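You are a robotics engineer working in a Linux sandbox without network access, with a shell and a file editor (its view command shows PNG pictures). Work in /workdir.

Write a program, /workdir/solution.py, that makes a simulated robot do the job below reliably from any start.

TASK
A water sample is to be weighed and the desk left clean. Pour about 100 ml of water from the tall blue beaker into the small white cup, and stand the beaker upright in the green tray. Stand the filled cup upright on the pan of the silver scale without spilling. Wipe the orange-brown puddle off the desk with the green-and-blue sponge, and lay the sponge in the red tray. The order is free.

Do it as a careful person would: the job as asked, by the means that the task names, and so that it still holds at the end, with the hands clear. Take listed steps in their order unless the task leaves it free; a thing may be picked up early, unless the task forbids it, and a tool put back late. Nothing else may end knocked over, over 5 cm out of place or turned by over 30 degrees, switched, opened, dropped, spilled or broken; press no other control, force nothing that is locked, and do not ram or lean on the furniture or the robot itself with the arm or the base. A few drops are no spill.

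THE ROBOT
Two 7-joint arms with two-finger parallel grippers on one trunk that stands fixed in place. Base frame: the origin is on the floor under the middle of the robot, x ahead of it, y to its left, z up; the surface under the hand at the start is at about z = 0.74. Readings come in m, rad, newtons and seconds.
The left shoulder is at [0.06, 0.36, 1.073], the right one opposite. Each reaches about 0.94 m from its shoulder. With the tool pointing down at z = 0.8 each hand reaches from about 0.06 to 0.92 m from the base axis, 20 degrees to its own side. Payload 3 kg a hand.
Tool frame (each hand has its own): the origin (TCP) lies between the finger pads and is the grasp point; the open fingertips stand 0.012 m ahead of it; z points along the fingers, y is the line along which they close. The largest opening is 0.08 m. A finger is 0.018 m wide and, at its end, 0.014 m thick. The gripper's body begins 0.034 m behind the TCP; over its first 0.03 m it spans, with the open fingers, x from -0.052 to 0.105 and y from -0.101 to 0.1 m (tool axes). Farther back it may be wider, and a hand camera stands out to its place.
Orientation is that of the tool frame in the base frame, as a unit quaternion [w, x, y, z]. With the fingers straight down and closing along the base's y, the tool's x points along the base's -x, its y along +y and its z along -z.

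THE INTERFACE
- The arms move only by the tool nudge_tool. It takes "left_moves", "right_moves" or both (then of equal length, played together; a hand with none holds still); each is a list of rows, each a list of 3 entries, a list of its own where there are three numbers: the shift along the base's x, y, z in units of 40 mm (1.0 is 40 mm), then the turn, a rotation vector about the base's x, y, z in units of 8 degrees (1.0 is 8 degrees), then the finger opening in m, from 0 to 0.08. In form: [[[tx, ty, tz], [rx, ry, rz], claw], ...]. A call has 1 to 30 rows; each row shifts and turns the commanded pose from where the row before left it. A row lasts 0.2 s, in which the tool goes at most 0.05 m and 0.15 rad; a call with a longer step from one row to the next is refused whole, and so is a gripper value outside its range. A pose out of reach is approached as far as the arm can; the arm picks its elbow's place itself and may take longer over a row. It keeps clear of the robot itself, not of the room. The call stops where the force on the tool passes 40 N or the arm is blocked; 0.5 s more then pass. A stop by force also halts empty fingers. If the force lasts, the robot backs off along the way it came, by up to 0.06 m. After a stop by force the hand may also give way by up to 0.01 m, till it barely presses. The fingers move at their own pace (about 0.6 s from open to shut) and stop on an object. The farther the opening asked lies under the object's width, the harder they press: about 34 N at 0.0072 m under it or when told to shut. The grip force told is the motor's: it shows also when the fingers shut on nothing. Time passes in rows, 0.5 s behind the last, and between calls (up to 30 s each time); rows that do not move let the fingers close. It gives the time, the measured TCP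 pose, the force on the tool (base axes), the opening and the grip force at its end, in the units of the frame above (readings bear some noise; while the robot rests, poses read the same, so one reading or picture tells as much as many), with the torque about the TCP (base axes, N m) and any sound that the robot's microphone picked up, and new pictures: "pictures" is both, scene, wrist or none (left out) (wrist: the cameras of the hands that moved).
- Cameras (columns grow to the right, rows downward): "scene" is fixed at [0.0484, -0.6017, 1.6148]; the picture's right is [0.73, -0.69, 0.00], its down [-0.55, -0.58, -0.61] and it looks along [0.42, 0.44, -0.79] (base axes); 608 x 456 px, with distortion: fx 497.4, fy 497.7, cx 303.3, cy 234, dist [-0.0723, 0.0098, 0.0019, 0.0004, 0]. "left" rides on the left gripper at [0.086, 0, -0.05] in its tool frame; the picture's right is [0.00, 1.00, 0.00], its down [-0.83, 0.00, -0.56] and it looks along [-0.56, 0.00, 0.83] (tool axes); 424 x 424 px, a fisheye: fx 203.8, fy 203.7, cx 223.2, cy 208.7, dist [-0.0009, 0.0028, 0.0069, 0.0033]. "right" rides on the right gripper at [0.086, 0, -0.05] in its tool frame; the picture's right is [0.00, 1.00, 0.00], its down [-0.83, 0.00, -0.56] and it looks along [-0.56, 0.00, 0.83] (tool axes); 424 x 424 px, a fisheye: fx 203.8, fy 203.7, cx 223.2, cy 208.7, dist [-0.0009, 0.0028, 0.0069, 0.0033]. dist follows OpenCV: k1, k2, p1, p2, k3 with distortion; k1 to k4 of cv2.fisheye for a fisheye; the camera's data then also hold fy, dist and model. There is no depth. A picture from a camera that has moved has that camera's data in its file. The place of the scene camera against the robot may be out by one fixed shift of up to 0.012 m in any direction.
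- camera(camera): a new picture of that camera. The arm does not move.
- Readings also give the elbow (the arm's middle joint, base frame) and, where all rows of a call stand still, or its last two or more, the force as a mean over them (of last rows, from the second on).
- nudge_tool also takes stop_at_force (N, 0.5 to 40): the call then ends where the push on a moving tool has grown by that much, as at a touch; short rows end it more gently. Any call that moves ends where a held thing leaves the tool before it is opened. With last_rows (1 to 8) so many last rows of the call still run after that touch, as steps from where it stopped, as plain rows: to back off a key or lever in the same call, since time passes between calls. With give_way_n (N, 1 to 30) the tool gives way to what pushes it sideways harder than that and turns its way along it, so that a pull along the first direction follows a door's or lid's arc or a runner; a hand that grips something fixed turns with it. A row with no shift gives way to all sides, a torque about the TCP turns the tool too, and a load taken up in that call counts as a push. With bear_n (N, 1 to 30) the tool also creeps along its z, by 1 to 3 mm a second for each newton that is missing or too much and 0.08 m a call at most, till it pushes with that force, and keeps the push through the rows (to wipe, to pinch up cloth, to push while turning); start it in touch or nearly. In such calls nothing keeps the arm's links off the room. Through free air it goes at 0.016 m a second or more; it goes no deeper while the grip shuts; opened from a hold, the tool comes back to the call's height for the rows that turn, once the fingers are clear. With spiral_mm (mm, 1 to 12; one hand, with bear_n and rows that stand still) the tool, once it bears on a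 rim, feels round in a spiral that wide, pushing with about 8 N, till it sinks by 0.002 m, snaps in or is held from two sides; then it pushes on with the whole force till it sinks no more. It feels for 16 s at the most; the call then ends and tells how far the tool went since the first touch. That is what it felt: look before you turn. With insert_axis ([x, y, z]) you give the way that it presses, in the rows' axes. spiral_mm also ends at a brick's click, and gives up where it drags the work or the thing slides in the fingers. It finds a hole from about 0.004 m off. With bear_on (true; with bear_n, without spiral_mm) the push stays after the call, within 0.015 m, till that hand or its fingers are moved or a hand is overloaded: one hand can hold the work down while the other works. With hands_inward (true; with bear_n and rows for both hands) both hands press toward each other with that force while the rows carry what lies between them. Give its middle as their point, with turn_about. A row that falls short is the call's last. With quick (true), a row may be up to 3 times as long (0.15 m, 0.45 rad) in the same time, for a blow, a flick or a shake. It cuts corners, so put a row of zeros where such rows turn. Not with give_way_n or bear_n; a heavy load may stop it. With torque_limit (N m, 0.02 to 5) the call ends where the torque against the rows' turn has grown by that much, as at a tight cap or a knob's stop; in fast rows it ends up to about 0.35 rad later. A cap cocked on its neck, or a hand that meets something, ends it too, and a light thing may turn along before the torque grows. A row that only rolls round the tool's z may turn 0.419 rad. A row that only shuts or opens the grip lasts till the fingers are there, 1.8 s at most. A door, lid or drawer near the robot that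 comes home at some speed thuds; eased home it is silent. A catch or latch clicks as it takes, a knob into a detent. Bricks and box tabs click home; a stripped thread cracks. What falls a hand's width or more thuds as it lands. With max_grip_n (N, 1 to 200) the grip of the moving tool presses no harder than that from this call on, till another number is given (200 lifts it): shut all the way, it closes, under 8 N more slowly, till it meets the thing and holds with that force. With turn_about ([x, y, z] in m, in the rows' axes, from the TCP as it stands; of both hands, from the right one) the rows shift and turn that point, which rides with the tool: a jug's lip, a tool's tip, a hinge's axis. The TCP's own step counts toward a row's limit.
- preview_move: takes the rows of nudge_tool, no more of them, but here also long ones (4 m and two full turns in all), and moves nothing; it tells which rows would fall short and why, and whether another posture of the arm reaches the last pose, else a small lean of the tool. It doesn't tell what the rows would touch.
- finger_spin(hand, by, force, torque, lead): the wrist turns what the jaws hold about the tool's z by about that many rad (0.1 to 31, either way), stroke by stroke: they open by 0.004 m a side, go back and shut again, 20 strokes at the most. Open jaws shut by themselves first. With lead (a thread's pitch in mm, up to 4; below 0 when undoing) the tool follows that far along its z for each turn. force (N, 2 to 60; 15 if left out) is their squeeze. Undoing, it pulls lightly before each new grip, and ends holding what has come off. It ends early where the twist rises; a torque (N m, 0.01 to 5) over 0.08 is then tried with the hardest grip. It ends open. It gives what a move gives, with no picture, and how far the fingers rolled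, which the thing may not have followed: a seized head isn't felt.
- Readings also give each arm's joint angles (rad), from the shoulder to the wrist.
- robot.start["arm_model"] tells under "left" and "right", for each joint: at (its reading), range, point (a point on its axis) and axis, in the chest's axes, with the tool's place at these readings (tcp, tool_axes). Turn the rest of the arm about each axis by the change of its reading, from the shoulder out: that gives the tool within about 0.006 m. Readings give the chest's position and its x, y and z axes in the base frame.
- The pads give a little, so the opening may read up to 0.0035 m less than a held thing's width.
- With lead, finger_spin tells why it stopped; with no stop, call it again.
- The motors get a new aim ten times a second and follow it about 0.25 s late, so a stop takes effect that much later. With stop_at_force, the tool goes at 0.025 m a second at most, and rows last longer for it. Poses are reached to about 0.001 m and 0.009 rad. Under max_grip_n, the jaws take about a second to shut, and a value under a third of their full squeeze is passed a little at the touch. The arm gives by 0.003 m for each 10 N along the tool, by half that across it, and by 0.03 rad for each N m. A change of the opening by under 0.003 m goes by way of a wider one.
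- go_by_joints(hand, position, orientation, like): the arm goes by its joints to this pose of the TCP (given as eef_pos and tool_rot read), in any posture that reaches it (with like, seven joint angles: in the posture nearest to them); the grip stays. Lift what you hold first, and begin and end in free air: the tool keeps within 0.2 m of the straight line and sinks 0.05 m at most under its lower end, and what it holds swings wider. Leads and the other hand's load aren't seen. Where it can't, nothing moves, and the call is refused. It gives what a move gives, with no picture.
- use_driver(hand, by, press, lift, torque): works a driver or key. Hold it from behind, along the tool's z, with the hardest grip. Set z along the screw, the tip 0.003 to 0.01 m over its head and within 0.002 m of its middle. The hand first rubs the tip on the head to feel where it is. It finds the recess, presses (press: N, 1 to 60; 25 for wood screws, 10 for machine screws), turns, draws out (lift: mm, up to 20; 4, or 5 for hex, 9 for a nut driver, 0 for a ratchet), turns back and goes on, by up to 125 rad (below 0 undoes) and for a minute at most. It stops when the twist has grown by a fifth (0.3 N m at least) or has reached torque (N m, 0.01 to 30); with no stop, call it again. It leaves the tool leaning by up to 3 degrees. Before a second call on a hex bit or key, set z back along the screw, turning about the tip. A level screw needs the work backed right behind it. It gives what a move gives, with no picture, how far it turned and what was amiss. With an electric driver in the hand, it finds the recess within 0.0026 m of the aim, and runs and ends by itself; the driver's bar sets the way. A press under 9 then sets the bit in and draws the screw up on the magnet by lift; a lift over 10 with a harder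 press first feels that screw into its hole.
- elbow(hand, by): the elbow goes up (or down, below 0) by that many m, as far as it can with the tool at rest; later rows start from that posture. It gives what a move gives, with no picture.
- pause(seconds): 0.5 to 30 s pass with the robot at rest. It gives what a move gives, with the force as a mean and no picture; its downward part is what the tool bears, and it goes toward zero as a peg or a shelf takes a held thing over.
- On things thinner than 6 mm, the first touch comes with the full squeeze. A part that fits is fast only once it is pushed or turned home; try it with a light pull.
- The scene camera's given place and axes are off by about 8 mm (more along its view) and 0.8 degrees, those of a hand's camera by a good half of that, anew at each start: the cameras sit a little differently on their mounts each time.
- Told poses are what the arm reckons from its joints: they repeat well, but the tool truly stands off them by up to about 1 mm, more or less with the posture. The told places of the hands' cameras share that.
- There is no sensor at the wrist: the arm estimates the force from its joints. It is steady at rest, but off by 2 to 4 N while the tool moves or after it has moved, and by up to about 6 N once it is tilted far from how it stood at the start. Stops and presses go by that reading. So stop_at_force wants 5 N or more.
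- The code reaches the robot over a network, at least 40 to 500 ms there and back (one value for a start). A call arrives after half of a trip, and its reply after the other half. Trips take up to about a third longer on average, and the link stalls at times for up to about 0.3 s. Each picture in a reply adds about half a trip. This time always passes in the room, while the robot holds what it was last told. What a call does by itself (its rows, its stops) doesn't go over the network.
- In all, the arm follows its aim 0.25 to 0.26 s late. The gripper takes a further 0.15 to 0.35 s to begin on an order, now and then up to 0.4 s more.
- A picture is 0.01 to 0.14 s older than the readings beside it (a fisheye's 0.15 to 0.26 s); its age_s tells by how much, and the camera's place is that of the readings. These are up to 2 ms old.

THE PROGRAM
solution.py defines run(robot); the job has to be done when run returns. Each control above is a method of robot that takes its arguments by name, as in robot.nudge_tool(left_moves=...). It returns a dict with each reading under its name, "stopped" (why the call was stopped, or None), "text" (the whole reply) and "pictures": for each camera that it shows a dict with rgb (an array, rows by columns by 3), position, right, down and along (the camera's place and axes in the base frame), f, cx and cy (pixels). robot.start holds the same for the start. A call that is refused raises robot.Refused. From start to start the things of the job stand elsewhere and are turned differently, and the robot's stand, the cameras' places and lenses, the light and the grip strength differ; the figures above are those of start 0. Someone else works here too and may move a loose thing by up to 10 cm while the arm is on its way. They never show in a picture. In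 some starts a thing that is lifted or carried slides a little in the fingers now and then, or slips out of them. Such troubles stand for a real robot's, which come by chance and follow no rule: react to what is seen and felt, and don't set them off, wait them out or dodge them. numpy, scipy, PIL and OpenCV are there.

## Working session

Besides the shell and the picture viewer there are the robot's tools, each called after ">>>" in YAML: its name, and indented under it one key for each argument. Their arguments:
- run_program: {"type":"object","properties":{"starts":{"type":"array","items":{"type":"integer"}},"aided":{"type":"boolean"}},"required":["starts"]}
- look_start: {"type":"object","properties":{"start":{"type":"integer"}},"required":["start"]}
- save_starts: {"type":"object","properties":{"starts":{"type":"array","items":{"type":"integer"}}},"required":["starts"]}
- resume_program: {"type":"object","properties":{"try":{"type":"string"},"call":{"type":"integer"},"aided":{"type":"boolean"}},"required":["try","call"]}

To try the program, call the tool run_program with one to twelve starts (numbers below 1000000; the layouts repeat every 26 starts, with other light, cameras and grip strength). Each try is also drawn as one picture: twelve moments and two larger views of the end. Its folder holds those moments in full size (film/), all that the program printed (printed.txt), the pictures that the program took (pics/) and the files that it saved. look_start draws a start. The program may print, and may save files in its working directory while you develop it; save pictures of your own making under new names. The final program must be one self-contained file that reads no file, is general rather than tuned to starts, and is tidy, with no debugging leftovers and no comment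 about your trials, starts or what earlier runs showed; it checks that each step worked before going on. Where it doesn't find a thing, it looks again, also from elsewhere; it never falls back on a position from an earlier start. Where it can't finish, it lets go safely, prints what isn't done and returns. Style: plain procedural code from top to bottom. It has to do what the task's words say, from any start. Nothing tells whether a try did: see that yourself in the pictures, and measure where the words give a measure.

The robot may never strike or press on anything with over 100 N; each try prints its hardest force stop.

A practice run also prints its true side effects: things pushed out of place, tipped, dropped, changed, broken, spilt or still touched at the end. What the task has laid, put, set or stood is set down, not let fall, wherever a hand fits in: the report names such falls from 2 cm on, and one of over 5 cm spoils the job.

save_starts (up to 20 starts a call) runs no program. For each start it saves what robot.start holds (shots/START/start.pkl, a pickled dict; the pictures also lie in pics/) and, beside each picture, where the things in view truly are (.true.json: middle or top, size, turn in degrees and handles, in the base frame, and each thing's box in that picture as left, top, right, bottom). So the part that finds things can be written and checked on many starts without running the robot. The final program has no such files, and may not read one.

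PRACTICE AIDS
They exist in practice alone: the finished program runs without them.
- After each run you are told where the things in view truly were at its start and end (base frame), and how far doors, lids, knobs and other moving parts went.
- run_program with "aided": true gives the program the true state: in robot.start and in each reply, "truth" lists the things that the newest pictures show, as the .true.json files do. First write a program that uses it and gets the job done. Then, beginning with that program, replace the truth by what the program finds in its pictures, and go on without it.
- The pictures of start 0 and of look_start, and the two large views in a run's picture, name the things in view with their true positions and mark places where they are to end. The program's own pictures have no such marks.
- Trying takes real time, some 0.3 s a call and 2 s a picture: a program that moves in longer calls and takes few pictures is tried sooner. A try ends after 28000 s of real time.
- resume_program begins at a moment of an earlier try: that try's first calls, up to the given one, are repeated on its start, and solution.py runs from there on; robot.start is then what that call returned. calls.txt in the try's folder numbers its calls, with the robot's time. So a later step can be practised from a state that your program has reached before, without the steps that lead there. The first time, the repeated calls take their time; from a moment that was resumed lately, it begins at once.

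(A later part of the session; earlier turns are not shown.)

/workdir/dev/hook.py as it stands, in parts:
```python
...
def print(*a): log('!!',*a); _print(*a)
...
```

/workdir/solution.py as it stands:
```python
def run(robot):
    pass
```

View /workdir/dev/v.png

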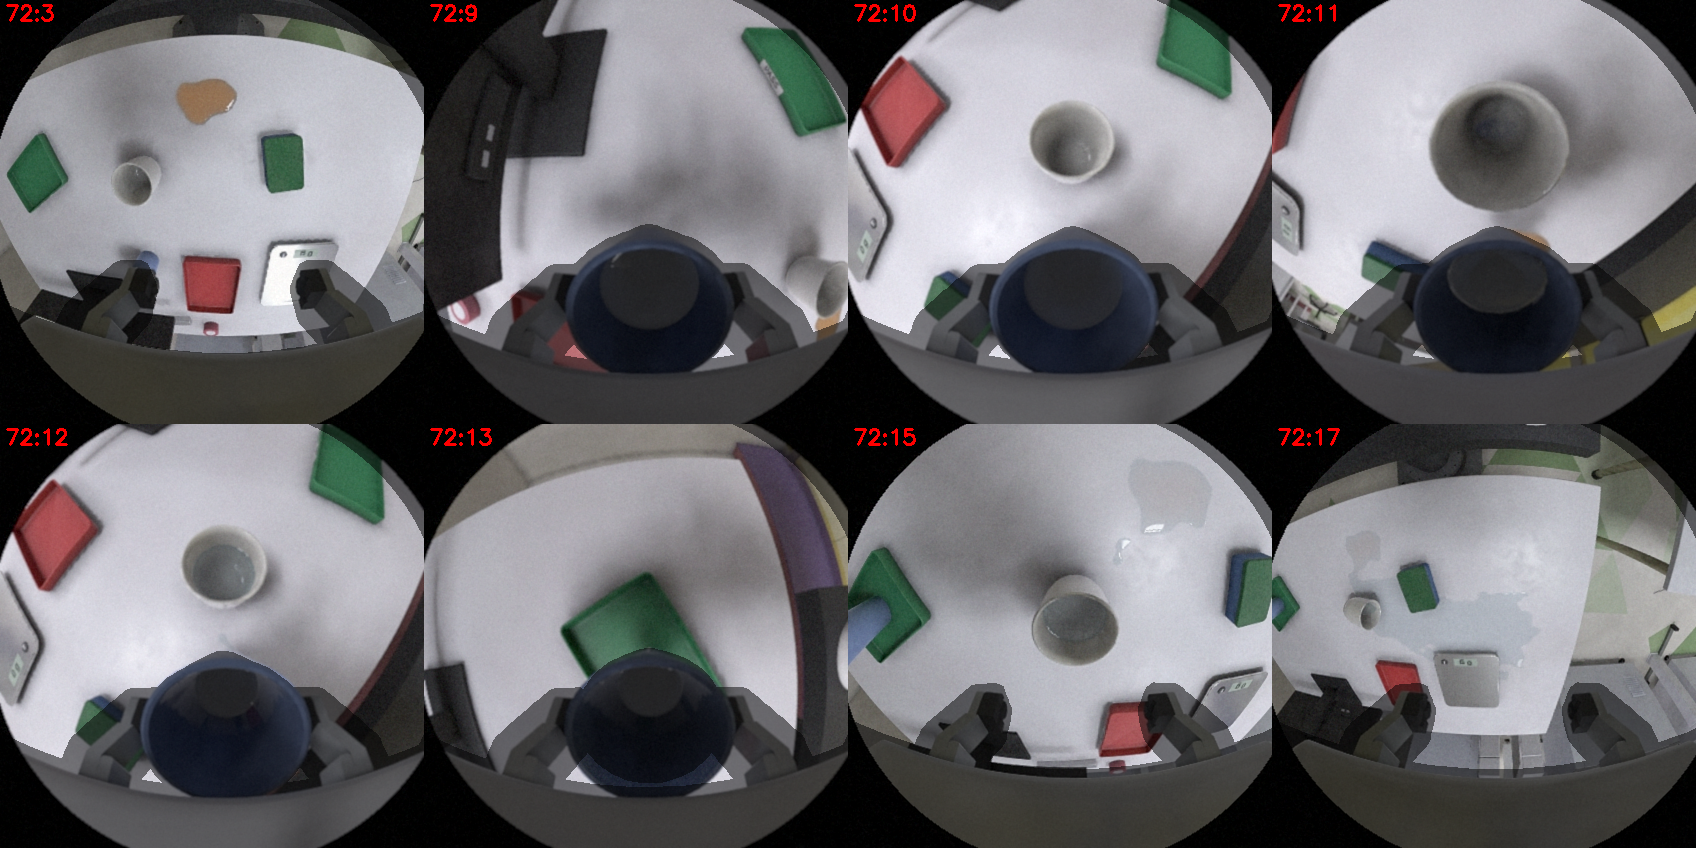

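```bash
cd /workdir; cat > dev/slip.py <<'E'
import numpy as np
def run(robot):
    def rep(r):
        print(round(r['t'],1),r['left_eef_pos'][2],r['left_gripper_width'],r['left_gripper_force'],str(r['stopped'])[11:50],[(np.round((np.array(t['centre'])-r['left_eef_pos'])*1000).tolist(),t['tilt']) for t in r.get('truth') or [] if 'cup' in t['name']])
        return r['stopped']
    rep(robot.nudge_tool(left_moves=[[[0,0,0],[0,0,0],0.0]]*3,max_grip_n=GRIP))
    n=int(np.ceil(LIFT/0.008))
    if not rep(robot.nudge_tool(left_moves=[[[0,0,LIFT/n/0.04],[0,0,0],0.0]]*n)):
        rep(robot.nudge_tool(left_moves=[[[DX,DY,0.0],[0,0,0],0.0]]*ROWS))
    rep(robot.pause(seconds=1))
E
(echo "GRIP,LIFT,DX,DY,ROWS=12,0.046,0.28,0.32,10"; cat dev/slip.py) > solution.py
```

```text
(no output)
```

>>> resume_program:
  try: "025_start72"
  call: 65
  aided: true

```text
start 72: the program ran to its end; ended at 131 s after 4 calls; force stops 0; side effects: white cup is still touched; sponge was laid on the spill, not wiped over it; picture: runs/028_start72/film.png
truly, at the start (base frame, m): blue beaker middle [0.688, -0.143, 0.8], turned 113.0 degrees; small white cup middle [0.469, -0.104, 0.779], turned -100.0 degrees; green pass tray middle [0.459, -0.42, 0.752], turned 113.0 degrees; kitchen scale pan top [0.755, 0.22, 0.758], turned -90.0 degrees; sponge middle [0.452, 0.136, 0.756]; red rework tray middle [0.77, 0.005, 0.752], turned -3.0 degrees; kitchen scale tare button middle [0.651, 0.165, 0.759], slid to -0.0 (shut 0.0, open 0.002); kitchen scale middle [0.737, 0.22, 0.749], turned -90.0 degrees; small monitor middle [0.846, -0.354, 0.932], turned 90.0 degrees
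truly, at the end (base frame, m): blue beaker middle [0.455, -0.421, 0.804], turned 103.0 degrees; small white cup middle [0.581, 0.024, 0.825], turned -100.0 degrees; green pass tray middle [0.459, -0.42, 0.752], turned 113.0 degrees; kitchen scale pan top [0.755, 0.22, 0.758], turned -90.0 degrees; sponge middle [0.452, 0.136, 0.756]; red rework tray middle [0.77, 0.005, 0.752], turned -3.0 degrees; kitchen scale tare button middle [0.651, 0.165, 0.759], slid to -0.0 (shut 0.0, open 0.002); kitchen scale middle [0.737, 0.22, 0.749], turned -90.0 degrees; wire spool middle [0.985, -0.004, 0.755], turned 90.0 degrees; guide rail middle [0.964, -0.149, 0.751], turned 98.0 degrees
truly, parts that move: kitchen scale tare button slides from 0 (shut) to 2 (open) mm: -0 at the start, -0 to -0 on the way, -0 at the end
124.0 0.7955 0.0689 9.7  [([-4.0, 0.0, -16.0], 0)]
126.1 0.8408 0.0689 9.8  [([-4.0, 0.0, -17.0], 0)]
128.9 0.8408 0.0689 9.9  [([-4.0, -0.0, -17.0], 0)]
130.8 0.841 0.0689 9.8  [([-4.0, 0.0, -16.0], 0)]
```

```bash
cd /workdir; (echo "GRIP,LIFT,DX,DY,ROWS=200,0.021,0.28,0.32,12"; cat dev/slip.py) > solution.py
```

```text
(no output)
```

>>> resume_program:
  try: "025_start72"
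  call: 65
  aided: true

```text
start 72: the program ran to its end; ended at 130 s after 4 calls; force stops 0; side effects: white cup is still touched; sponge was laid on the spill, not wiped over it; picture: runs/029_start72/film.png
truly, at the start (base frame, m): blue beaker middle [0.688, -0.143, 0.8], turned 113.0 degrees; small white cup middle [0.469, -0.104, 0.779], turned -100.0 degrees; green pass tray middle [0.459, -0.42, 0.752], turned 113.0 degrees; kitchen scale pan top [0.755, 0.22, 0.758], turned -90.0 degrees; sponge middle [0.452, 0.136, 0.756]; red rework tray middle [0.77, 0.005, 0.752], turned -3.0 degrees; kitchen scale tare button middle [0.651, 0.165, 0.759], slid to -0.0 (shut 0.0, open 0.002); kitchen scale middle [0.737, 0.22, 0.749], turned -90.0 degrees; small monitor middle [0.846, -0.354, 0.932], turned 90.0 degrees
truly, at the end (base frame, m): blue beaker middle [0.455, -0.421, 0.804], turned 103.0 degrees; small white cup middle [0.603, 0.049, 0.799], turned -99.0 degrees; green pass tray middle [0.459, -0.42, 0.752], turned 113.0 degrees; kitchen scale pan top [0.755, 0.22, 0.758], turned -90.0 degrees; sponge middle [0.452, 0.136, 0.756]; red rework tray middle [0.77, 0.005, 0.752], turned -3.0 degrees; kitchen scale tare button middle [0.651, 0.165, 0.759], slid to -0.0 (shut 0.0, open 0.002); kitchen scale middle [0.737, 0.22, 0.749], turned -90.0 degrees; wire spool middle [0.985, -0.004, 0.755], turned 90.0 degrees; guide rail middle [0.964, -0.149, 0.751], turned 98.0 degrees
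truly, parts that move: kitchen scale tare button slides from 0 (shut) to 2 (open) mm: -0 at the start, -0 to -0 on the way, -0 at the end
123.7 0.7954 0.0684 32.1  [([-4.0, 0.0, -16.0], 0)]
125.2 0.8158 0.0684 31.8  [([-4.0, -0.0, -17.0], 0)]
128.4 0.8164 0.0684 32.3  [([-4.0, 0.0, -16.0], 0)]
130.3 0.8158 0.0684 32.1  [([-4.0, -0.0, -17.0], 0)]
```

```bash
cd /workdir; (echo "GRIP,LIFT,DX,DY,ROWS=200,0.046,0.28,0.32,10"; cat dev/slip.py) > solution.py
```

```text
(no output)
```

>>> resume_program:
  try: "025_start72"
  call: 65
  aided: true

```text
start 72: the program ran to its end; ended at 131 s after 4 calls; force stops 0; side effects: white cup is still touched; sponge was laid on the spill, not wiped over it; picture: runs/030_start72/film.png
truly, at the start (base frame, m): blue beaker middle [0.688, -0.143, 0.8], turned 113.0 degrees; small white cup middle [0.469, -0.104, 0.779], turned -100.0 degrees; green pass tray middle [0.459, -0.42, 0.752], turned 113.0 degrees; kitchen scale pan top [0.755, 0.22, 0.758], turned -90.0 degrees; sponge middle [0.452, 0.136, 0.756]; red rework tray middle [0.77, 0.005, 0.752], turned -3.0 degrees; kitchen scale tare button middle [0.651, 0.165, 0.759], slid to -0.0 (shut 0.0, open 0.002); kitchen scale middle [0.737, 0.22, 0.749], turned -90.0 degrees; small monitor middle [0.846, -0.354, 0.932], turned 90.0 degrees
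truly, at the end (base frame, m): blue beaker middle [0.455, -0.421, 0.804], turned 103.0 degrees; small white cup middle [0.581, 0.024, 0.825], turned -100.0 degrees; green pass tray middle [0.459, -0.42, 0.752], turned 113.0 degrees; kitchen scale pan top [0.755, 0.22, 0.758], turned -90.0 degrees; sponge middle [0.452, 0.136, 0.756]; red rework tray middle [0.77, 0.005, 0.752], turned -3.0 degrees; kitchen scale tare button middle [0.651, 0.165, 0.759], slid to -0.0 (shut 0.0, open 0.002); kitchen scale middle [0.737, 0.22, 0.749], turned -90.0 degrees; wire spool middle [0.985, -0.004, 0.755], turned 90.0 degrees; guide rail middle [0.964, -0.149, 0.751], turned 98.0 degrees
truly, parts that move: kitchen scale tare button slides from 0 (shut) to 2 (open) mm: -0 at the start, -0 to -0 on the way, -0 at the end
123.7 0.7954 0.0684 32.1  [([-4.0, 0.0, -16.0], 0)]
125.8 0.8413 0.0684 31.8  [([-4.0, 0.0, -16.0], 0)]
128.7 0.8411 0.0684 32.3  [([-4.0, 0.0, -16.0], 0)]
130.5 0.8411 0.0684 32.1  [([-3.0, 1.0, -16.0], 0)]
```

```bash
cd /workdir; (echo "GRIP,LIFT,DX,DY,ROWS=200,0.046,0.28,0.32,10"; cat dev/slip.py | sed 's/^    rep(robot.nudge_tool(left_moves=\[\[\[0,0,0\],\[0,0,0\],0.0\]\]\*3/    robot.nudge_tool(left_moves=[[[-0.1,0,0],[0,0,0],0.08]])\n&/') > solution.py; sed -n 7,9p solution.py
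```

```text
    robot.nudge_tool(left_moves=[[[-0.1,0,0],[0,0,0],0.08]])
    rep(robot.nudge_tool(left_moves=[[[0,0,0],[0,0,0],0.0]]*3,max_grip_n=GRIP))
    n=int(np.ceil(LIFT/0.008))
```

>>> resume_program:
  try: "025_start72"
  call: 65
  aided: true

```text
start 72: the program ran to its end; ended at 132 s after 5 calls; force stops 0; side effects: white cup is still touched; sponge was laid on the spill, not wiped over it; picture: runs/031_start72/film.png
truly, at the start (base frame, m): blue beaker middle [0.688, -0.143, 0.8], turned 113.0 degrees; small white cup middle [0.469, -0.104, 0.779], turned -100.0 degrees; green pass tray middle [0.459, -0.42, 0.752], turned 113.0 degrees; kitchen scale pan top [0.755, 0.22, 0.758], turned -90.0 degrees; sponge middle [0.452, 0.136, 0.756]; red rework tray middle [0.77, 0.005, 0.752], turned -3.0 degrees; kitchen scale tare button middle [0.651, 0.165, 0.759], slid to -0.0 (shut 0.0, open 0.002); kitchen scale middle [0.737, 0.22, 0.749], turned -90.0 degrees; small monitor middle [0.846, -0.354, 0.932], turned 90.0 degrees
truly, at the end (base frame, m): blue beaker middle [0.455, -0.421, 0.804], turned 103.0 degrees; small white cup middle [0.581, 0.024, 0.825], turned -100.0 degrees; green pass tray middle [0.459, -0.42, 0.752], turned 113.0 degrees; kitchen scale pan top [0.755, 0.22, 0.758], turned -90.0 degrees; sponge middle [0.452, 0.136, 0.756]; red rework tray middle [0.77, 0.005, 0.752], turned -3.0 degrees; kitchen scale tare button middle [0.651, 0.165, 0.759], slid to -0.0 (shut 0.0, open 0.002); kitchen scale middle [0.737, 0.22, 0.749], turned -90.0 degrees; wire spool middle [0.985, -0.004, 0.755], turned 90.0 degrees; guide rail middle [0.964, -0.149, 0.751], turned 98.0 degrees
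truly, parts that move: kitchen scale tare button slides from 0 (shut) to 2 (open) mm: -0 at the start, -0 to -0 on the way, -0 at the end
124.8 0.7952 0.0686 31.8  [([1.0, 0.0, -16.0], 0)]
126.9 0.841 0.0686 32.3  [([1.0, 0.0, -16.0], 0)]
129.8 0.8413 0.0686 32.1  [([1.0, 0.0, -16.0], 0)]
131.6 0.8414 0.0686 31.9  [([1.0, 0.0, -16.0], 0)]
```

```bash
cd /workdir; cat > dev/slip.py <<'E'
import numpy as np
def run(robot):
    def rep(r):
        print(round(r['t'],1),r['left_eef_pos'][2],r['left_gripper_width'],r['left_gripper_force'],str(r['stopped'])[11:50],[(np.round((np.array(t['centre'])-r['left_eef_pos'])*1000).tolist(),t['tilt']) for t in r.get('truth') or [] if 'cup' in t['name']])
        return r['stopped']
    rep(robot.nudge_tool(left_moves=[[[DX,DY,(LIFT-0.046)/0.08*(i<2)],[0,0,0],0.0] for i in range(ROWS)],max_grip_n=GRIP))
    rep(robot.pause(seconds=1))
E
(echo "GRIP,LIFT,DX,DY,ROWS=200,0.02,0.28,0.32,13"; cat dev/slip.py) > solution.py
```

```text
(no output)
```

>>> resume_program:
  try: "025_start72"
  call: 67
  aided: true

```text
start 72: the program ran to its end; ended at 131 s after 2 calls; force stops 0; side effects: white cup is still touched; sponge was laid on the spill, not wiped over it; picture: runs/032_start72/film.png
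truly, at the start (base frame, m): blue beaker middle [0.688, -0.143, 0.8], turned 113.0 degrees; small white cup middle [0.469, -0.104, 0.779], turned -100.0 degrees; green pass tray middle [0.459, -0.42, 0.752], turned 113.0 degrees; kitchen scale pan top [0.755, 0.22, 0.758], turned -90.0 degrees; sponge middle [0.452, 0.136, 0.756]; red rework tray middle [0.77, 0.005, 0.752], turned -3.0 degrees; kitchen scale tare button middle [0.651, 0.165, 0.759], slid to -0.0 (shut 0.0, open 0.002); kitchen scale middle [0.737, 0.22, 0.749], turned -90.0 degrees; small monitor middle [0.846, -0.354, 0.932], turned 90.0 degrees
truly, at the end (base frame, m): blue beaker middle [0.455, -0.421, 0.804], turned 103.0 degrees; small white cup middle [0.61, 0.062, 0.779], turned -106.0 degrees; green pass tray middle [0.459, -0.42, 0.752], turned 113.0 degrees; kitchen scale pan top [0.755, 0.22, 0.758], turned -90.0 degrees; sponge middle [0.452, 0.136, 0.756]; red rework tray middle [0.77, 0.005, 0.752], turned -3.0 degrees; kitchen scale tare button middle [0.651, 0.165, 0.759], slid to -0.0 (shut 0.0, open 0.002); kitchen scale middle [0.737, 0.22, 0.749], turned -90.0 degrees; wire spool middle [0.985, -0.004, 0.755], turned 90.0 degrees; guide rail middle [0.964, -0.149, 0.751], turned 98.0 degrees
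truly, parts that move: kitchen scale tare button slides from 0 (shut) to 2 (open) mm: -0 at the start, -0 to -0 on the way, -0 at the end
129.3 0.8165 0.0696 32.0  [([-8.0, 0.0, -37.0], 1)]
131.2 0.8165 0.0696 32.2  [([-8.0, -0.0, -37.0], 1)]
```

```bash
cd /workdir; (echo "GRIP,LIFT,DX,DY,ROWS=12,0.046,0.28,0.32,13"; cat dev/slip.py) > solution.py
```

```text
(no output)
```

>>> resume_program:
  try: "025_start72"
  call: 67
  aided: true

```text
start 72: the program ran to its end; ended at 130 s after 2 calls; force stops 0; side effects: sponge was laid on the spill, not wiped over it; picture: runs/033_start72/film.png
truly, at the start (base frame, m): blue beaker middle [0.688, -0.143, 0.8], turned 113.0 degrees; small white cup middle [0.469, -0.104, 0.779], turned -100.0 degrees; green pass tray middle [0.459, -0.42, 0.752], turned 113.0 degrees; kitchen scale pan top [0.755, 0.22, 0.758], turned -90.0 degrees; sponge middle [0.452, 0.136, 0.756]; red rework tray middle [0.77, 0.005, 0.752], turned -3.0 degrees; kitchen scale tare button middle [0.651, 0.165, 0.759], slid to -0.0 (shut 0.0, open 0.002); kitchen scale middle [0.737, 0.22, 0.749], turned -90.0 degrees; small monitor middle [0.846, -0.354, 0.932], turned 90.0 degrees
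truly, at the end (base frame, m): blue beaker middle [0.455, -0.421, 0.804], turned 103.0 degrees; small white cup middle [0.495, -0.068, 0.779], turned -107.0 degrees; green pass tray middle [0.459, -0.42, 0.752], turned 113.0 degrees; kitchen scale pan top [0.755, 0.22, 0.758], turned -90.0 degrees; sponge middle [0.452, 0.136, 0.756]; red rework tray middle [0.77, 0.005, 0.752], turned -3.0 degrees; kitchen scale tare button middle [0.651, 0.165, 0.759], slid to -0.0 (shut 0.0, open 0.002); kitchen scale middle [0.737, 0.22, 0.749], turned -90.0 degrees; guide rail middle [0.964, -0.149, 0.751], turned 98.0 degrees
truly, parts that move: kitchen scale tare button slides from 0 (shut) to 2 (open) mm: -0 at the start, -0 to -0 on the way, -0 at the end
128.1 0.8416 0.0521 0.0 row 8 (left hand): the held thing left  [([-43.0, -38.0, -63.0], 0)]
130.0 0.8414 0.0252 0.0  [([-43.0, -38.0, -62.0], 0)]
```

```bash
cd /workdir; (echo "GRIP,LIFT,DX,DY,ROWS=200,0.046,0.28,0.32,13"; cat dev/slip.py) > solution.py
```

```text
(no output)
```

>>> resume_program:
  try: "025_start72"
  call: 67
  aided: true

```text
start 72: the program ran to its end; ended at 130 s after 2 calls; force stops 0; side effects: white cup tipped; spilled 80 ml or g; sponge was laid on the spill, not wiped over it; something was spilt; picture: runs/034_start72/film.png
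truly, at the start (base frame, m): blue beaker middle [0.688, -0.143, 0.8], turned 113.0 degrees; small white cup middle [0.469, -0.104, 0.779], turned -100.0 degrees; green pass tray middle [0.459, -0.42, 0.752], turned 113.0 degrees; kitchen scale pan top [0.755, 0.22, 0.758], turned -90.0 degrees; sponge middle [0.452, 0.136, 0.756]; red rework tray middle [0.77, 0.005, 0.752], turned -3.0 degrees; kitchen scale tare button middle [0.651, 0.165, 0.759], slid to -0.0 (shut 0.0, open 0.002); kitchen scale middle [0.737, 0.22, 0.749], turned -90.0 degrees; small monitor middle [0.846, -0.354, 0.932], turned 90.0 degrees
truly, at the end (base frame, m): blue beaker middle [0.455, -0.421, 0.804], turned 103.0 degrees; small white cup middle [0.513, -0.064, 0.773], turned 151.0 degrees; green pass tray middle [0.459, -0.42, 0.752], turned 113.0 degrees; kitchen scale pan top [0.755, 0.22, 0.758], turned -90.0 degrees; sponge middle [0.452, 0.136, 0.756]; red rework tray middle [0.77, 0.005, 0.752], turned -3.0 degrees; kitchen scale tare button middle [0.651, 0.165, 0.759], slid to -0.0 (shut 0.0, open 0.002); kitchen scale middle [0.737, 0.22, 0.749], turned -90.0 degrees; guide rail middle [0.964, -0.149, 0.751], turned 98.0 degrees
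truly, parts that move: kitchen scale tare button slides from 0 (shut) to 2 (open) mm: -0 at the start, -0 to -0 on the way, -0 at the end
128.2 0.841 0.0 25.0 row 8 (left hand): the held thing left  [([-28.0, -42.0, -68.0], 76)]
130.0 0.8406 0.0 24.7  [([-29.0, -41.0, -68.0], 76)]
```

```bash
cd /workdir; ls; cat dev/build.sh; wc -l src/*; cat src/p1_head.py
```

```text
__pycache__
dev
pics
runs
shots
solution.py
src
start0
cd /workdir; cat src/p1_head.py src/p2_vision.py src/p3_motion.py src/p4_job.py src/p5_steps.py > dev/final.py
if [ "$1" = final ]; then cp dev/final.py solution.py; else cat dev/final.py dev/hook.py $1 > solution.py; fi
python -m py_compile solution.py && wc -l solution.py
  168 src/p1_head.py
  262 src/p2_vision.py
  185 src/p3_motion.py
  257 src/p4_job.py
  262 src/p5_steps.py
 1134 total
"""Pour a water sample, stand it on the scale, and wipe the desk.

The right hand pours and puts the beaker away; the left hand carries the cup
and works the sponge. Things are found by fitting their known shapes to the
pictures of the hand cameras. Lengths are in metres, angles in radians.
"""
from types import SimpleNamespace

import cv2
import numpy as np
from scipy.optimize import minimize
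from scipy.spatial.transform import Rotation

DEG = np.pi / 180
DESK = 0.74

# A shape is a list of convex parts. A part is a rectangle (middle x, middle y,
# half length, half width) widened by a radius that is given at several heights.
TRAY = [((0, 0, 0.088, 0.053), [(0, 0.010), (0.025, 0.012)])]
SHAPES = {
    'beaker': [((0, 0, 0, 0), [(0, 0.024), (0.12, 0.0325)])],
    'cup': [((0, 0, 0, 0), [(0, 0.027), (0.078, 0.0355)])],
    'sponge': [((0, 0, 0.041, 0.026), [(0, 0.004), (0.032, 0.004)])],
    'green tray': TRAY,
    'red tray': TRAY,
    'scale': [((0, 0, 0.095, 0.07), [(0, 0.015), (0.018, 0.015)])],
    'monitor': [((0, 0, 0.07, 0.104), [(0, 0.003), (0.01, 0.003)]),
                ((-0.02, 0, 0.018, 0.027), [(0.01, 0.003), (0.24, 0.003)]),
                ((0.013, 0, 0.02, 0.257), [(0.05, 0.003), (0.384, 0.003)])],
}

# How a thing is recognised: the turns to try, and its parts with the map that shows each.
HALF_TURN = np.arange(-90, 90, 10) * DEG
LOOKS = {
    'monitor': (np.arange(-20, 21, 10) * DEG,
                [('black', SHAPES['monitor'][0]), ('black', ((0.018, 0, 0.01, 0.254), [(0.115, 0.003), (0.055, 0.003)]))]),
    'green tray': (HALF_TURN, [('green', TRAY[0])]),
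    'red tray': (HALF_TURN, [('red', TRAY[0])]),
    'scale': (np.arange(-180, 180, 6) * DEG,
              [('edges', ((0, 0, 0.092, 0.067), [(0.018, 0.017)])),
               ('mint', ((-0.085, 0, 0.011, 0.029), [(0.018, 0.001)]))]),
    'beaker': ([0], [('blue', SHAPES['beaker'][0])]),
    'cup': ([0], [('cream', ((0, 0, 0, 0), [(0.077, 0.0353)]))]),
    'sponge': (HALF_TURN, [('green', ((0, 0, 0.041, 0.026), [(0.025, 0.004), (0.032, 0.004)]))]),
}
GOOD_FIT = {'monitor': 0.3, 'green tray': 0.5, 'red tray': 0.5, 'scale': 0.5,
            'beaker': 0.55, 'cup': 0.5, 'sponge': 0.6}
CELL = 0.004
GRID = np.mgrid[0.24:0.96:CELL, -0.7:0.6:CELL].transpose(1, 2, 0)

# In tool axes: the pad of an open finger, and a whole finger measured from its inner face.
PAD = np.array([[9.8, 48.2, 8.8], [9.8, 48.2, -5.7], [-8.2, 48, -5.2], [-8.2, 40, -5.2],
                [5.3, 40, 12.1], [-3.7, 40, 11.8], [-7.7, 40, 6.8]]) / 1000
FINGER = np.array([[x, y, z] for x in (-0.011, 0.011)
                   for y, z in ((0, 0.012), (0.014, 0.01), (0, -0.008), (0.014, -0.034), (0.032, -0.02), (0.032, -0.034))])

# In tool axes: balls (x, y, z, radius) that cover the gripper, its camera and the wrist.
BODY = np.array([(x, y, z, 0.012) for z in (-0.046, -0.092) for x in (-0.022, 0.022)
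                 for y in np.linspace(-0.09, 0.09, 7)]
                + [(x, 0, -0.052, 0.018) for x in (-0.034, 0.05)] + [(0.086, 0, -0.055, 0.024)]
                + [(0.045, y, -0.125, 0.03) for y in (-0.045, 0.045)]
                + [(0, 0, z, 0.055) for z in (-0.13, -0.17, -0.21, -0.25)])
WRIST_BACK, WRIST_ASIDE = 0.207, 0.088

# A tool pose is (x, y, z, yaw, lean). At yaw 0 the camera is on the robot's side;
# a positive lean lowers the camera's side.
DOWN = np.diag([-1.0, 1.0, -1.0])
UP = np.array([0, 0, 1.0, 0, 0])
OPEN = 0.08
RELEASE = {'beaker': OPEN, 'cup': OPEN, 'sponge': 0.07}
TRAVEL_HEIGHT = DESK + 0.16
HELD_WIDTH = {'beaker': (0.055, 0.068), 'cup': (0.058, 0.074), 'sponge': (0.012, 0.062)}
GRIP_FORCE = {'beaker': 200, 'cup': 200, 'sponge': 19}
# Low enough for a fall to do no harm, high enough to clear a rim after a slide in the fingers.
CARRY_LIFT = 0.046
GRASP_LEANS = {'beaker': [-35], 'cup': [0, -15, 15, -30], 'sponge': [0, 10, -12, 18, -24, -32]}
GOALS = {'beaker': 'green tray', 'cup': 'scale', 'sponge': 'red tray'}
FLOORS = {'green tray': 0.004, 'red tray': 0.004, 'scale': 0.018}
PAN_AHEAD = 0.018

SURVEY = {'left': [(0.40, 0.30, 0.34, 0), (0.46, 0.28, 0.28, -30), (0.45, 0.04, 0.28, -5)],
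          'right': [(0.40, -0.36, 0.34, 0), (0.43, -0.40, 0.28, -35), (0.45, -0.14, 0.28, -5)]}

SAMPLE_ML = 100
# A beaker with FULL_ML in it gives the sample when tipped to POUR_TILT degrees.
FULL_ML, POUR_TILT, MOST_TILT, ML_PER_DEGREE = 160, 82.3, 90, 4.7
# The inner radius of each vessel by height, and how water in it differs in tint from its wall.
INSIDES = {'beaker': [(0.004, 0.0224), (0.12, 0.0299)], 'cup': [(0.005, 0.0225), (0.03, 0.0287), (0.078, 0.033)]}
WATER_TINT = {'beaker': 0.2, 'cup': -0.06}
# By tilt in degrees: how far the beaker's lip is short of the cup's middle, and over its rim.
LIP_PATH = np.array([(0, 0.07, 0.088), (20, 0.028, 0.064), (30, 0.018, 0.054), (40, 0.012, 0.04), (50, 0.012, 0.027),
                     (60, 0.012, 0.0204), (70, 0.012, 0.015), (82, 0.012, 0.0096), (92, 0.012, 0.012)])


class Trouble(Exception):
    """A step did not go as planned."""


# ---------------------------------------------------------------- geometry

def about_z(angle):
    return Rotation.from_rotvec([0, 0, angle]).as_matrix()


def ring(radius, count=24):
    angles = np.arange(count) * 2 * np.pi / count
    return radius * np.c_[np.cos(angles), np.sin(angles), np.zeros(count)]


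def part_points(part):
    """Points whose hull is the part, in the axes of the thing."""
    (x, y, length, width), profile = part
    unit = ring(1.0, 32) @ about_z(np.pi / 32)
    return np.vstack([unit * radius + np.sign(unit) * [length, width, 0] + [x, y, height]
                      for height, radius in profile])


def placed(points, place):
    """Points of a thing that stands at place = (x, y, yaw, height of its foot)."""
    return np.asarray(points) @ about_z(place[2]).T + [place[0], place[1], place[3]]


def beside(part, x, y):
    """Signed distance from the footprint of a part, in the axes of the thing."""
    (mid_x, mid_y, length, width), profile = part
    u, v = np.abs(x - mid_x) - length, np.abs(y - mid_y) - width
    return (np.hypot(np.maximum(u, 0), np.maximum(v, 0)) + np.minimum(np.maximum(u, v), 0)
            - profile[-1][1])


def own_axes(points, place):
    """The x and y of base-frame points in the axes of a thing."""
    x, y = points[..., 0] - place[0], points[..., 1] - place[1]
    cos, sin = np.cos(place[2]), np.sin(place[2])
    return x * cos + y * sin, y * cos - x * sin


def height_of(name):
    return SHAPES[name][0][1][-1][0]


def support_at(places, point):
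    """The tray or scale under a point, if any."""
    for name in FLOORS:
        if name in places and beside(SHAPES[name][0], *own_axes(np.asarray(point), places[name])) < 0:
            return name
    return None


def floor_at(places, point):
    return DESK + FLOORS.get(support_at(places, point), 0)


def rotation_of(poses):
    """The tool's axes at one pose or at many."""
    return Rotation.from_euler('ZY', np.asarray(poses)[..., 3:] * [1, -1]).as_matrix() @ DOWN


def between(keys, step, turn):
    """Evenly spaced poses from the first key pose (left out) through the others."""
    poses = []
    for start, end in zip(keys, keys[1:]):
        change = end - start
        count = int(np.ceil(max(np.linalg.norm(change[:3]) / step, np.linalg.norm(change[3:]) / turn, 1e-6)))
        poses += [start + change * (i + 1) / count for i in range(count)]
    return np.array(poses)
```

```bash
cd /workdir; cat src/p2_vision.py
```

```text
# ---------------------------------------------------------------- pictures

def pixels(view, points):
    """Project base-frame points through the fisheye lens."""
    local = (points - view['eye']) @ view['axes'].T
    off_axis = np.hypot(local[..., 0], local[..., 1]) + 1e-12
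    angle = np.arctan2(off_axis, local[..., 2])
    bent = angle * np.polyval([*view['dist'][::-1], 1], np.minimum(angle, 1.4) ** 2)
    return local[..., :2] * (bent / off_axis)[..., None] * view['focal'] + view['middle']


def sample(view, points, *channels):
    """Channels of the picture at a 2-D array of points; 0 beyond its border."""
    uv = pixels(view, points).astype(np.float32)
    return [cv2.remap(view[name], uv, None, cv2.INTER_LINEAR) for name in channels]


def level(height):
    """The cells of the desk as points at a height."""
    return np.dstack([GRID, np.full(GRID.shape[:2], height)])


def ramp(value, middle, width):
    return np.clip((value - middle) / width, -1, 1)


def outline(view, points, count=72):
    """Points along the silhouette of a convex solid, and their outward steps of one pixel."""
    rays = points - view['eye']
    reach = np.linalg.norm(rays.mean(0))
    axis = rays.mean(0) / reach
    across = np.linalg.svd(axis[None])[2][1:]
    flat = rays @ across.T / (rays @ axis)[:, None]
    hull = flat[cv2.convexHull(flat.astype(np.float32), returnPoints=False)[:, 0]]
    sides = np.roll(hull, -1, 0) - hull
    lengths = np.linalg.norm(sides, axis=1)
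    ends = np.cumsum(lengths)
    along = (np.arange(count) + 0.5) / count * ends[-1]
    side = np.searchsorted(ends, along)
    heading = sides[side] / lengths[side, None]
    edge = hull[side] + heading * (along - ends[side] + lengths[side])[:, None]
    outward = heading[:, ::-1] * [1, -1]
    return view['eye'] + reach * (axis + edge @ across), reach * outward @ across / view['focal'][0]


def climb(score, start, steps):
    """The nearest maximum of a score, to a fiftieth of the steps."""
    size = len(start)
    simplex = np.vstack([np.zeros(size), np.eye(size)])
    best = minimize(lambda move: -score(start + move * steps), simplex[0], method='Nelder-Mead',
                    options={'initial_simplex': simplex, 'xatol': 0.02, 'fatol': 1e-3, 'maxfev': 60 * size})
    return start + best.x * steps


def told_lens(picture, position, rotation):
    """The camera of a picture in the axes of its tool."""
    return {'eye': (np.array(picture['position']) - position) @ rotation,
            'axes': np.array([picture['right'], picture['down'], picture['along']]) @ rotation,
            'focal': np.array([picture['f'], picture['fy']]),
            'middle': np.array([picture['cx'], picture['cy']]),
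            'dist': np.array(picture['dist'])}


def calibrate(lens, images):
    """Find where the camera really sits from the black pads of the open fingers."""
    grey = [cv2.GaussianBlur(image.astype(np.float32).mean(2), (0, 0), 0.8) for image in images]
    light = np.log(np.max([image / np.percentile(image, 85) for image in grey], 0) + 0.03)

    def darkness(shift, widths=(0.8, 1.6)):
        view = dict(lens, eye=lens['eye'] + shift @ lens['axes'], light=light.astype(np.float32))
        total = 0
        for side in (1, -1):
            edge, out = outline(view, PAD * [1, side, 1], 36)
            steps = np.multiply.outer(widths, out)
            total += np.tanh(sample(view, edge + steps, 'light')[0] - sample(view, edge - steps, 'light')[0]).mean()
        return total / 2

    shifts = np.mgrid[-9:10:3, -12:13:3, -24:25:4].reshape(3, -1).T / 1000
    shift = max(shifts, key=lambda shift: darkness(shift, (2, 5)))
    shift = climb(darkness, climb(lambda shift: darkness(shift, (2, 4)), shift, 0.002), 0.001)
    return dict(lens, eye=lens['eye'] + shift @ lens['axes']) if darkness(shift) > 0.35 else lens


def free_pixels(lens, shape, opening, load):
    """Where the picture shows the room rather than the gripper or its load."""
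    free = np.zeros(shape, np.uint8)
    cv2.circle(free, (shape[1] // 2, shape[0] // 2), int(0.55 * shape[0]), 1, -1)
    across = np.tan(np.linspace(-1.25, 1.25, 40)) * 0.06
    body = pixels(lens, np.c_[np.full(40, 0.016), across, np.full(40, -0.031)])
    cv2.fillPoly(free, [np.int32([*body, (body[-1, 0], 2 * shape[0]), (body[0, 0], 2 * shape[0])])], 0)
    for solid in [(FINGER + [0, opening / 2, 0]) * [1, side, 1] for side in (1, -1)] + load:
        edge, out = outline(lens, solid)
        cv2.fillPoly(free, [np.int32(pixels(lens, edge + 4 * out))], 0)
    return free.astype(np.float32)


def develop(image, lens, position, rotation, opening, load):
    """Turn a picture into maps that say, from -1 to 1, how much a pixel looks like each thing."""
    view = dict(lens, eye=position + rotation @ lens['eye'], axes=lens['axes'] @ rotation.T)
    view['free'] = free_pixels(lens, image.shape[:2], opening, load)
    rgb = view['rgb'] = cv2.GaussianBlur(image.astype(np.float32), (0, 0), 0.8)
    glare = rgb.max(2) > 248
    colours, free = sample(view, level(DESK)[12:-12:2, 25:-25:2], 'rgb', 'free')
    colours = colours[(free > 0.99) & (colours.max(2) < 248)]
    if len(colours) < 50:
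        colours = rgb[view['free'] > 0]
    colours = colours[np.argsort(colours.sum(1))]
    rgb = rgb / np.maximum(np.median(colours[len(colours) * 6 // 10:], 0), 1)
    light = rgb.mean(2)
    red, green, blue = np.moveaxis(rgb, 2, 0) / (light + 0.03)
    warm = (red + green) / 2 - blue
    lit = ramp(light, 0.1, 0.04)
    grey = ramp(-np.ptp([red, green, blue], axis=0), -0.2, 0.05)
    view['light'] = np.log(light + 0.03)
    view['tint'] = warm
    view['blue'] = np.minimum(ramp(blue - np.maximum(red, green), 0.11, 0.08), lit)
    view['green'] = np.minimum(ramp(green - np.maximum(red, blue), 0.2, 0.12), lit)
    view['red'] = np.minimum(ramp(red - green - 1.5 * np.maximum(green - blue, 0), 0.35, 0.25), lit)
    view['orange'] = np.minimum(ramp(np.minimum(red - green, green - blue), 0.09, 0.05), ramp(light, 0.25, 0.05))
    view['drops'] = np.where(glare, -1, ramp(-warm, 0.05, 0.03))
    view['cream'] = np.where(glare, -1, np.min([ramp(warm, 0.03, 0.03), grey, ramp(light, 0.17, 0.04)], 0))
    view['black'] = np.minimum(ramp(-light, -0.3, 0.1), np.maximum(grey, ramp(-light, -0.14, 0.03)))
    slope = np.hypot(*np.gradient(view['light']))
    plain = np.minimum(grey, ramp(light, 0.3, 0.1))
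    view['edges'] = np.minimum(ramp(slope, 0.025, 0.02), cv2.erode(plain, np.ones((5, 5))))
    view['mint'] = np.minimum(ramp(green - (red + blue) / 2, 0.035, 0.025), plain)
    return view


# ---------------------------------------------------------------- finding things

def plan_map(views, channel, height):
    """A channel of several views, laid out on the level plane at a height."""
    maps = np.array([sample(view, level(height), channel, 'free') for view in views])
    return (maps[:, 0] * maps[:, 1]).sum(0) / np.maximum(maps[:, 1].sum(0), 1)


def likely_places(views, name, allowed, floor):
    """The places on the desk where the colours of the views best match a thing."""
    yaws, parts = LOOKS[name]
    offsets = np.mgrid[-60:61, -60:61].transpose(1, 2, 0) * CELL
    scores = np.zeros((len(yaws),) + GRID.shape[:2], np.float32)
    for channel, part in parts:
        plan = plan_map(views, channel, floor + part[1][-1][0])
        for score, yaw in zip(scores, yaws):
            gap = beside(part, *own_axes(offsets, (0, 0, yaw)))
            inside = np.abs(gap) < CELL if channel == 'edges' else gap < 0
            around = (gap > 0.008) & (gap < 0.022)
            kernel = inside / inside.sum() - 0.6 * around / around.sum()
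            score += cv2.filter2D(plan, -1, kernel, borderType=cv2.BORDER_CONSTANT)
    best = np.where(allowed, scores.max(0), -9)
    places = []
    for _ in range(3):
        cell = np.unravel_index(best.argmax(), best.shape)
        places.append(np.array([*GRID[cell], yaws[scores[(slice(None), *cell)].argmax()], floor]))
        best[cells_near(GRID[cell], 0.04)] = -9
    return places


def contrast(view, solid, channel, widths=(0.8, 1.8)):
    """How sharply a channel falls off across the silhouette of a solid, and the share of it in view."""
    edge, out = outline(view, solid)
    steps = np.multiply.outer(widths, out)
    inner = sample(view, edge - steps, 'free', channel, 'light')
    outer = sample(view, edge + steps, 'free', channel, 'light')
    free = inner[0] * outer[0]
    by_colour = (inner[1] - outer[1]) / 2
    by_light = np.tanh(np.abs(inner[2] - outer[2]) / 0.15)
    share = {'edges': 1.0, 'cream': 0.45}.get(channel, 0.15)
    return np.array([(free * (share * by_light + (1 - share) * by_colour)).mean(), free.mean()])


def match(views, name, place, widths=(0.8, 1.8)):
    """The contrast of a thing at a place, and the share of it in view, for each view."""
    solids = [(placed(part_points(part), place), channel) for channel, part in LOOKS[name][1]]
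    return np.mean([[contrast(view, *solid, widths) for view in views] for solid in solids], 0)


def settle(views, name, place, places):
    """Shift a thing until its outline best matches the views; also tell how well it does."""
    shares = match(views, name, place)[:, 1]
    order = np.argsort([np.linalg.norm(view['eye'][:2] - place[:2]) - share for view, share in zip(views, shares)])
    views = [views[i] for i in order[:3] if shares[i] > 0.25]
    if not views:
        return place, 0
    place = place.copy()
    size = 3 if len(LOOKS[name][0]) > 1 else 2
    for widths, step in (((2, 5), 0.005), ((0.8, 1.8), 0.0015)):
        place[3] = floor_at(places, place) if name in GOALS else DESK
        place[:size] = climb(lambda trial: match(views, name, [*trial, *place[size:]], widths)[:, 0].sum(),
                             place[:size], step * np.array([1, 1, 12])[:size])
    score, share = match(views, name, place, (1.5, 3)).sum(0)
    return place, score / max(share, 0.45)


def locate(views, name, places, radius=None):
    """Where the views show a thing, within a radius of its last place or anywhere; else None."""
    allowed = np.ones(GRID.shape[:2], bool)
    guesses, floor = [], DESK
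    if name in places:
        guesses, floor = [places[name]], places[name][3]
        if radius:
            allowed = cells_near(places[name], radius)
    if name == 'sponge' and 'green tray' in places:
        allowed &= beside(TRAY[0], *own_axes(GRID, places['green tray'])) > 0.02
    if name == 'monitor':
        allowed &= GRID[..., 0] > 0.45
    guesses += likely_places(views, name, allowed, floor)
    place, fit = max((settle(views, name, guess, places) for guess in guesses), key=lambda found: found[1])
    return place if fit > GOOD_FIT[name] else None


def patches(views, channel, allowed, least):
    """The patches of the desk that show in a channel, largest first, each as its cells."""
    shown = np.uint8((plan_map(views, channel, DESK) > 0.1) & allowed)
    shown = cv2.morphologyEx(shown, cv2.MORPH_OPEN, np.ones((2, 2)))
    count, labels = cv2.connectedComponents(cv2.dilate(shown, np.ones((7, 7))))
    found = [GRID[(labels == label) & (shown > 0)] for label in range(1, count)]
    return sorted((cells for cells in found if len(cells) >= least), key=len, reverse=True)


def cells_near(point, radius):
    return np.linalg.norm(GRID - point[:2], axis=2) < radius


def bare_desk(view, places):
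    """The cells of the desk that no known thing covers in a view."""
    covered = np.zeros_like(view['free'])
    for name, place in places.items():
        for part in SHAPES[name] if name != 'monitor' else []:
            points = placed(part_points(part), place)
            if (points.mean(0) - view['eye']) @ view['axes'][2] > 0.05:
                edge, out = outline(view, points)
                cv2.fillPoly(covered, [np.int32(pixels(view, edge + 10 * out))], 1)
    return (plan_map([dict(view, covered=covered)], 'covered', DESK) < 0.5) & (GRID[..., 0] > 0.29)


def inner_radius(name, height):
    return np.interp(height, *np.transpose(INSIDES[name]))


def water_ml(view, name, foot):
    """The water in an upright vessel, from the height of the edge of its surface; None if no edge shows."""
    bottom, top = INSIDES[name][0][0], height_of(name)
    heights = np.arange(bottom + 0.004, top - 0.008, 0.0005)
    unit = ring(1.0, 90)
    edge = foot + unit * inner_radius(name, heights)[:, None, None] + UP[:3] * heights[:, None, None]
    rays = edge - view['eye']
    at_rim = view['eye'] + rays * ((foot[2] + top - view['eye'][2]) / rays[..., 2:])
    open_to_view = np.linalg.norm(at_rim[..., :2] - foot[:2], axis=2) < inner_radius(name, top) - 0.003
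    step = unit * np.linalg.norm(rays, axis=2, keepdims=True) * 1.5 / view['focal'][0]
    water, _ = sample(view, edge - step, 'tint', 'free')
    wall, free = sample(view, edge + step, 'tint', 'free')
    weight = open_to_view * free
    scores = (weight * np.tanh((water - wall) / WATER_TINT[name])).sum(1) / (weight.sum(1) + 8)
    scores = np.convolve(scores, np.hanning(7) / 3, 'same')
    if scores.max() < 0.15:
        return None
    slices = np.linspace(bottom, heights[scores.argmax()], 50)
    return 1e6 * np.mean(np.pi * inner_radius(name, slices) ** 2) * (slices[-1] - bottom)
```

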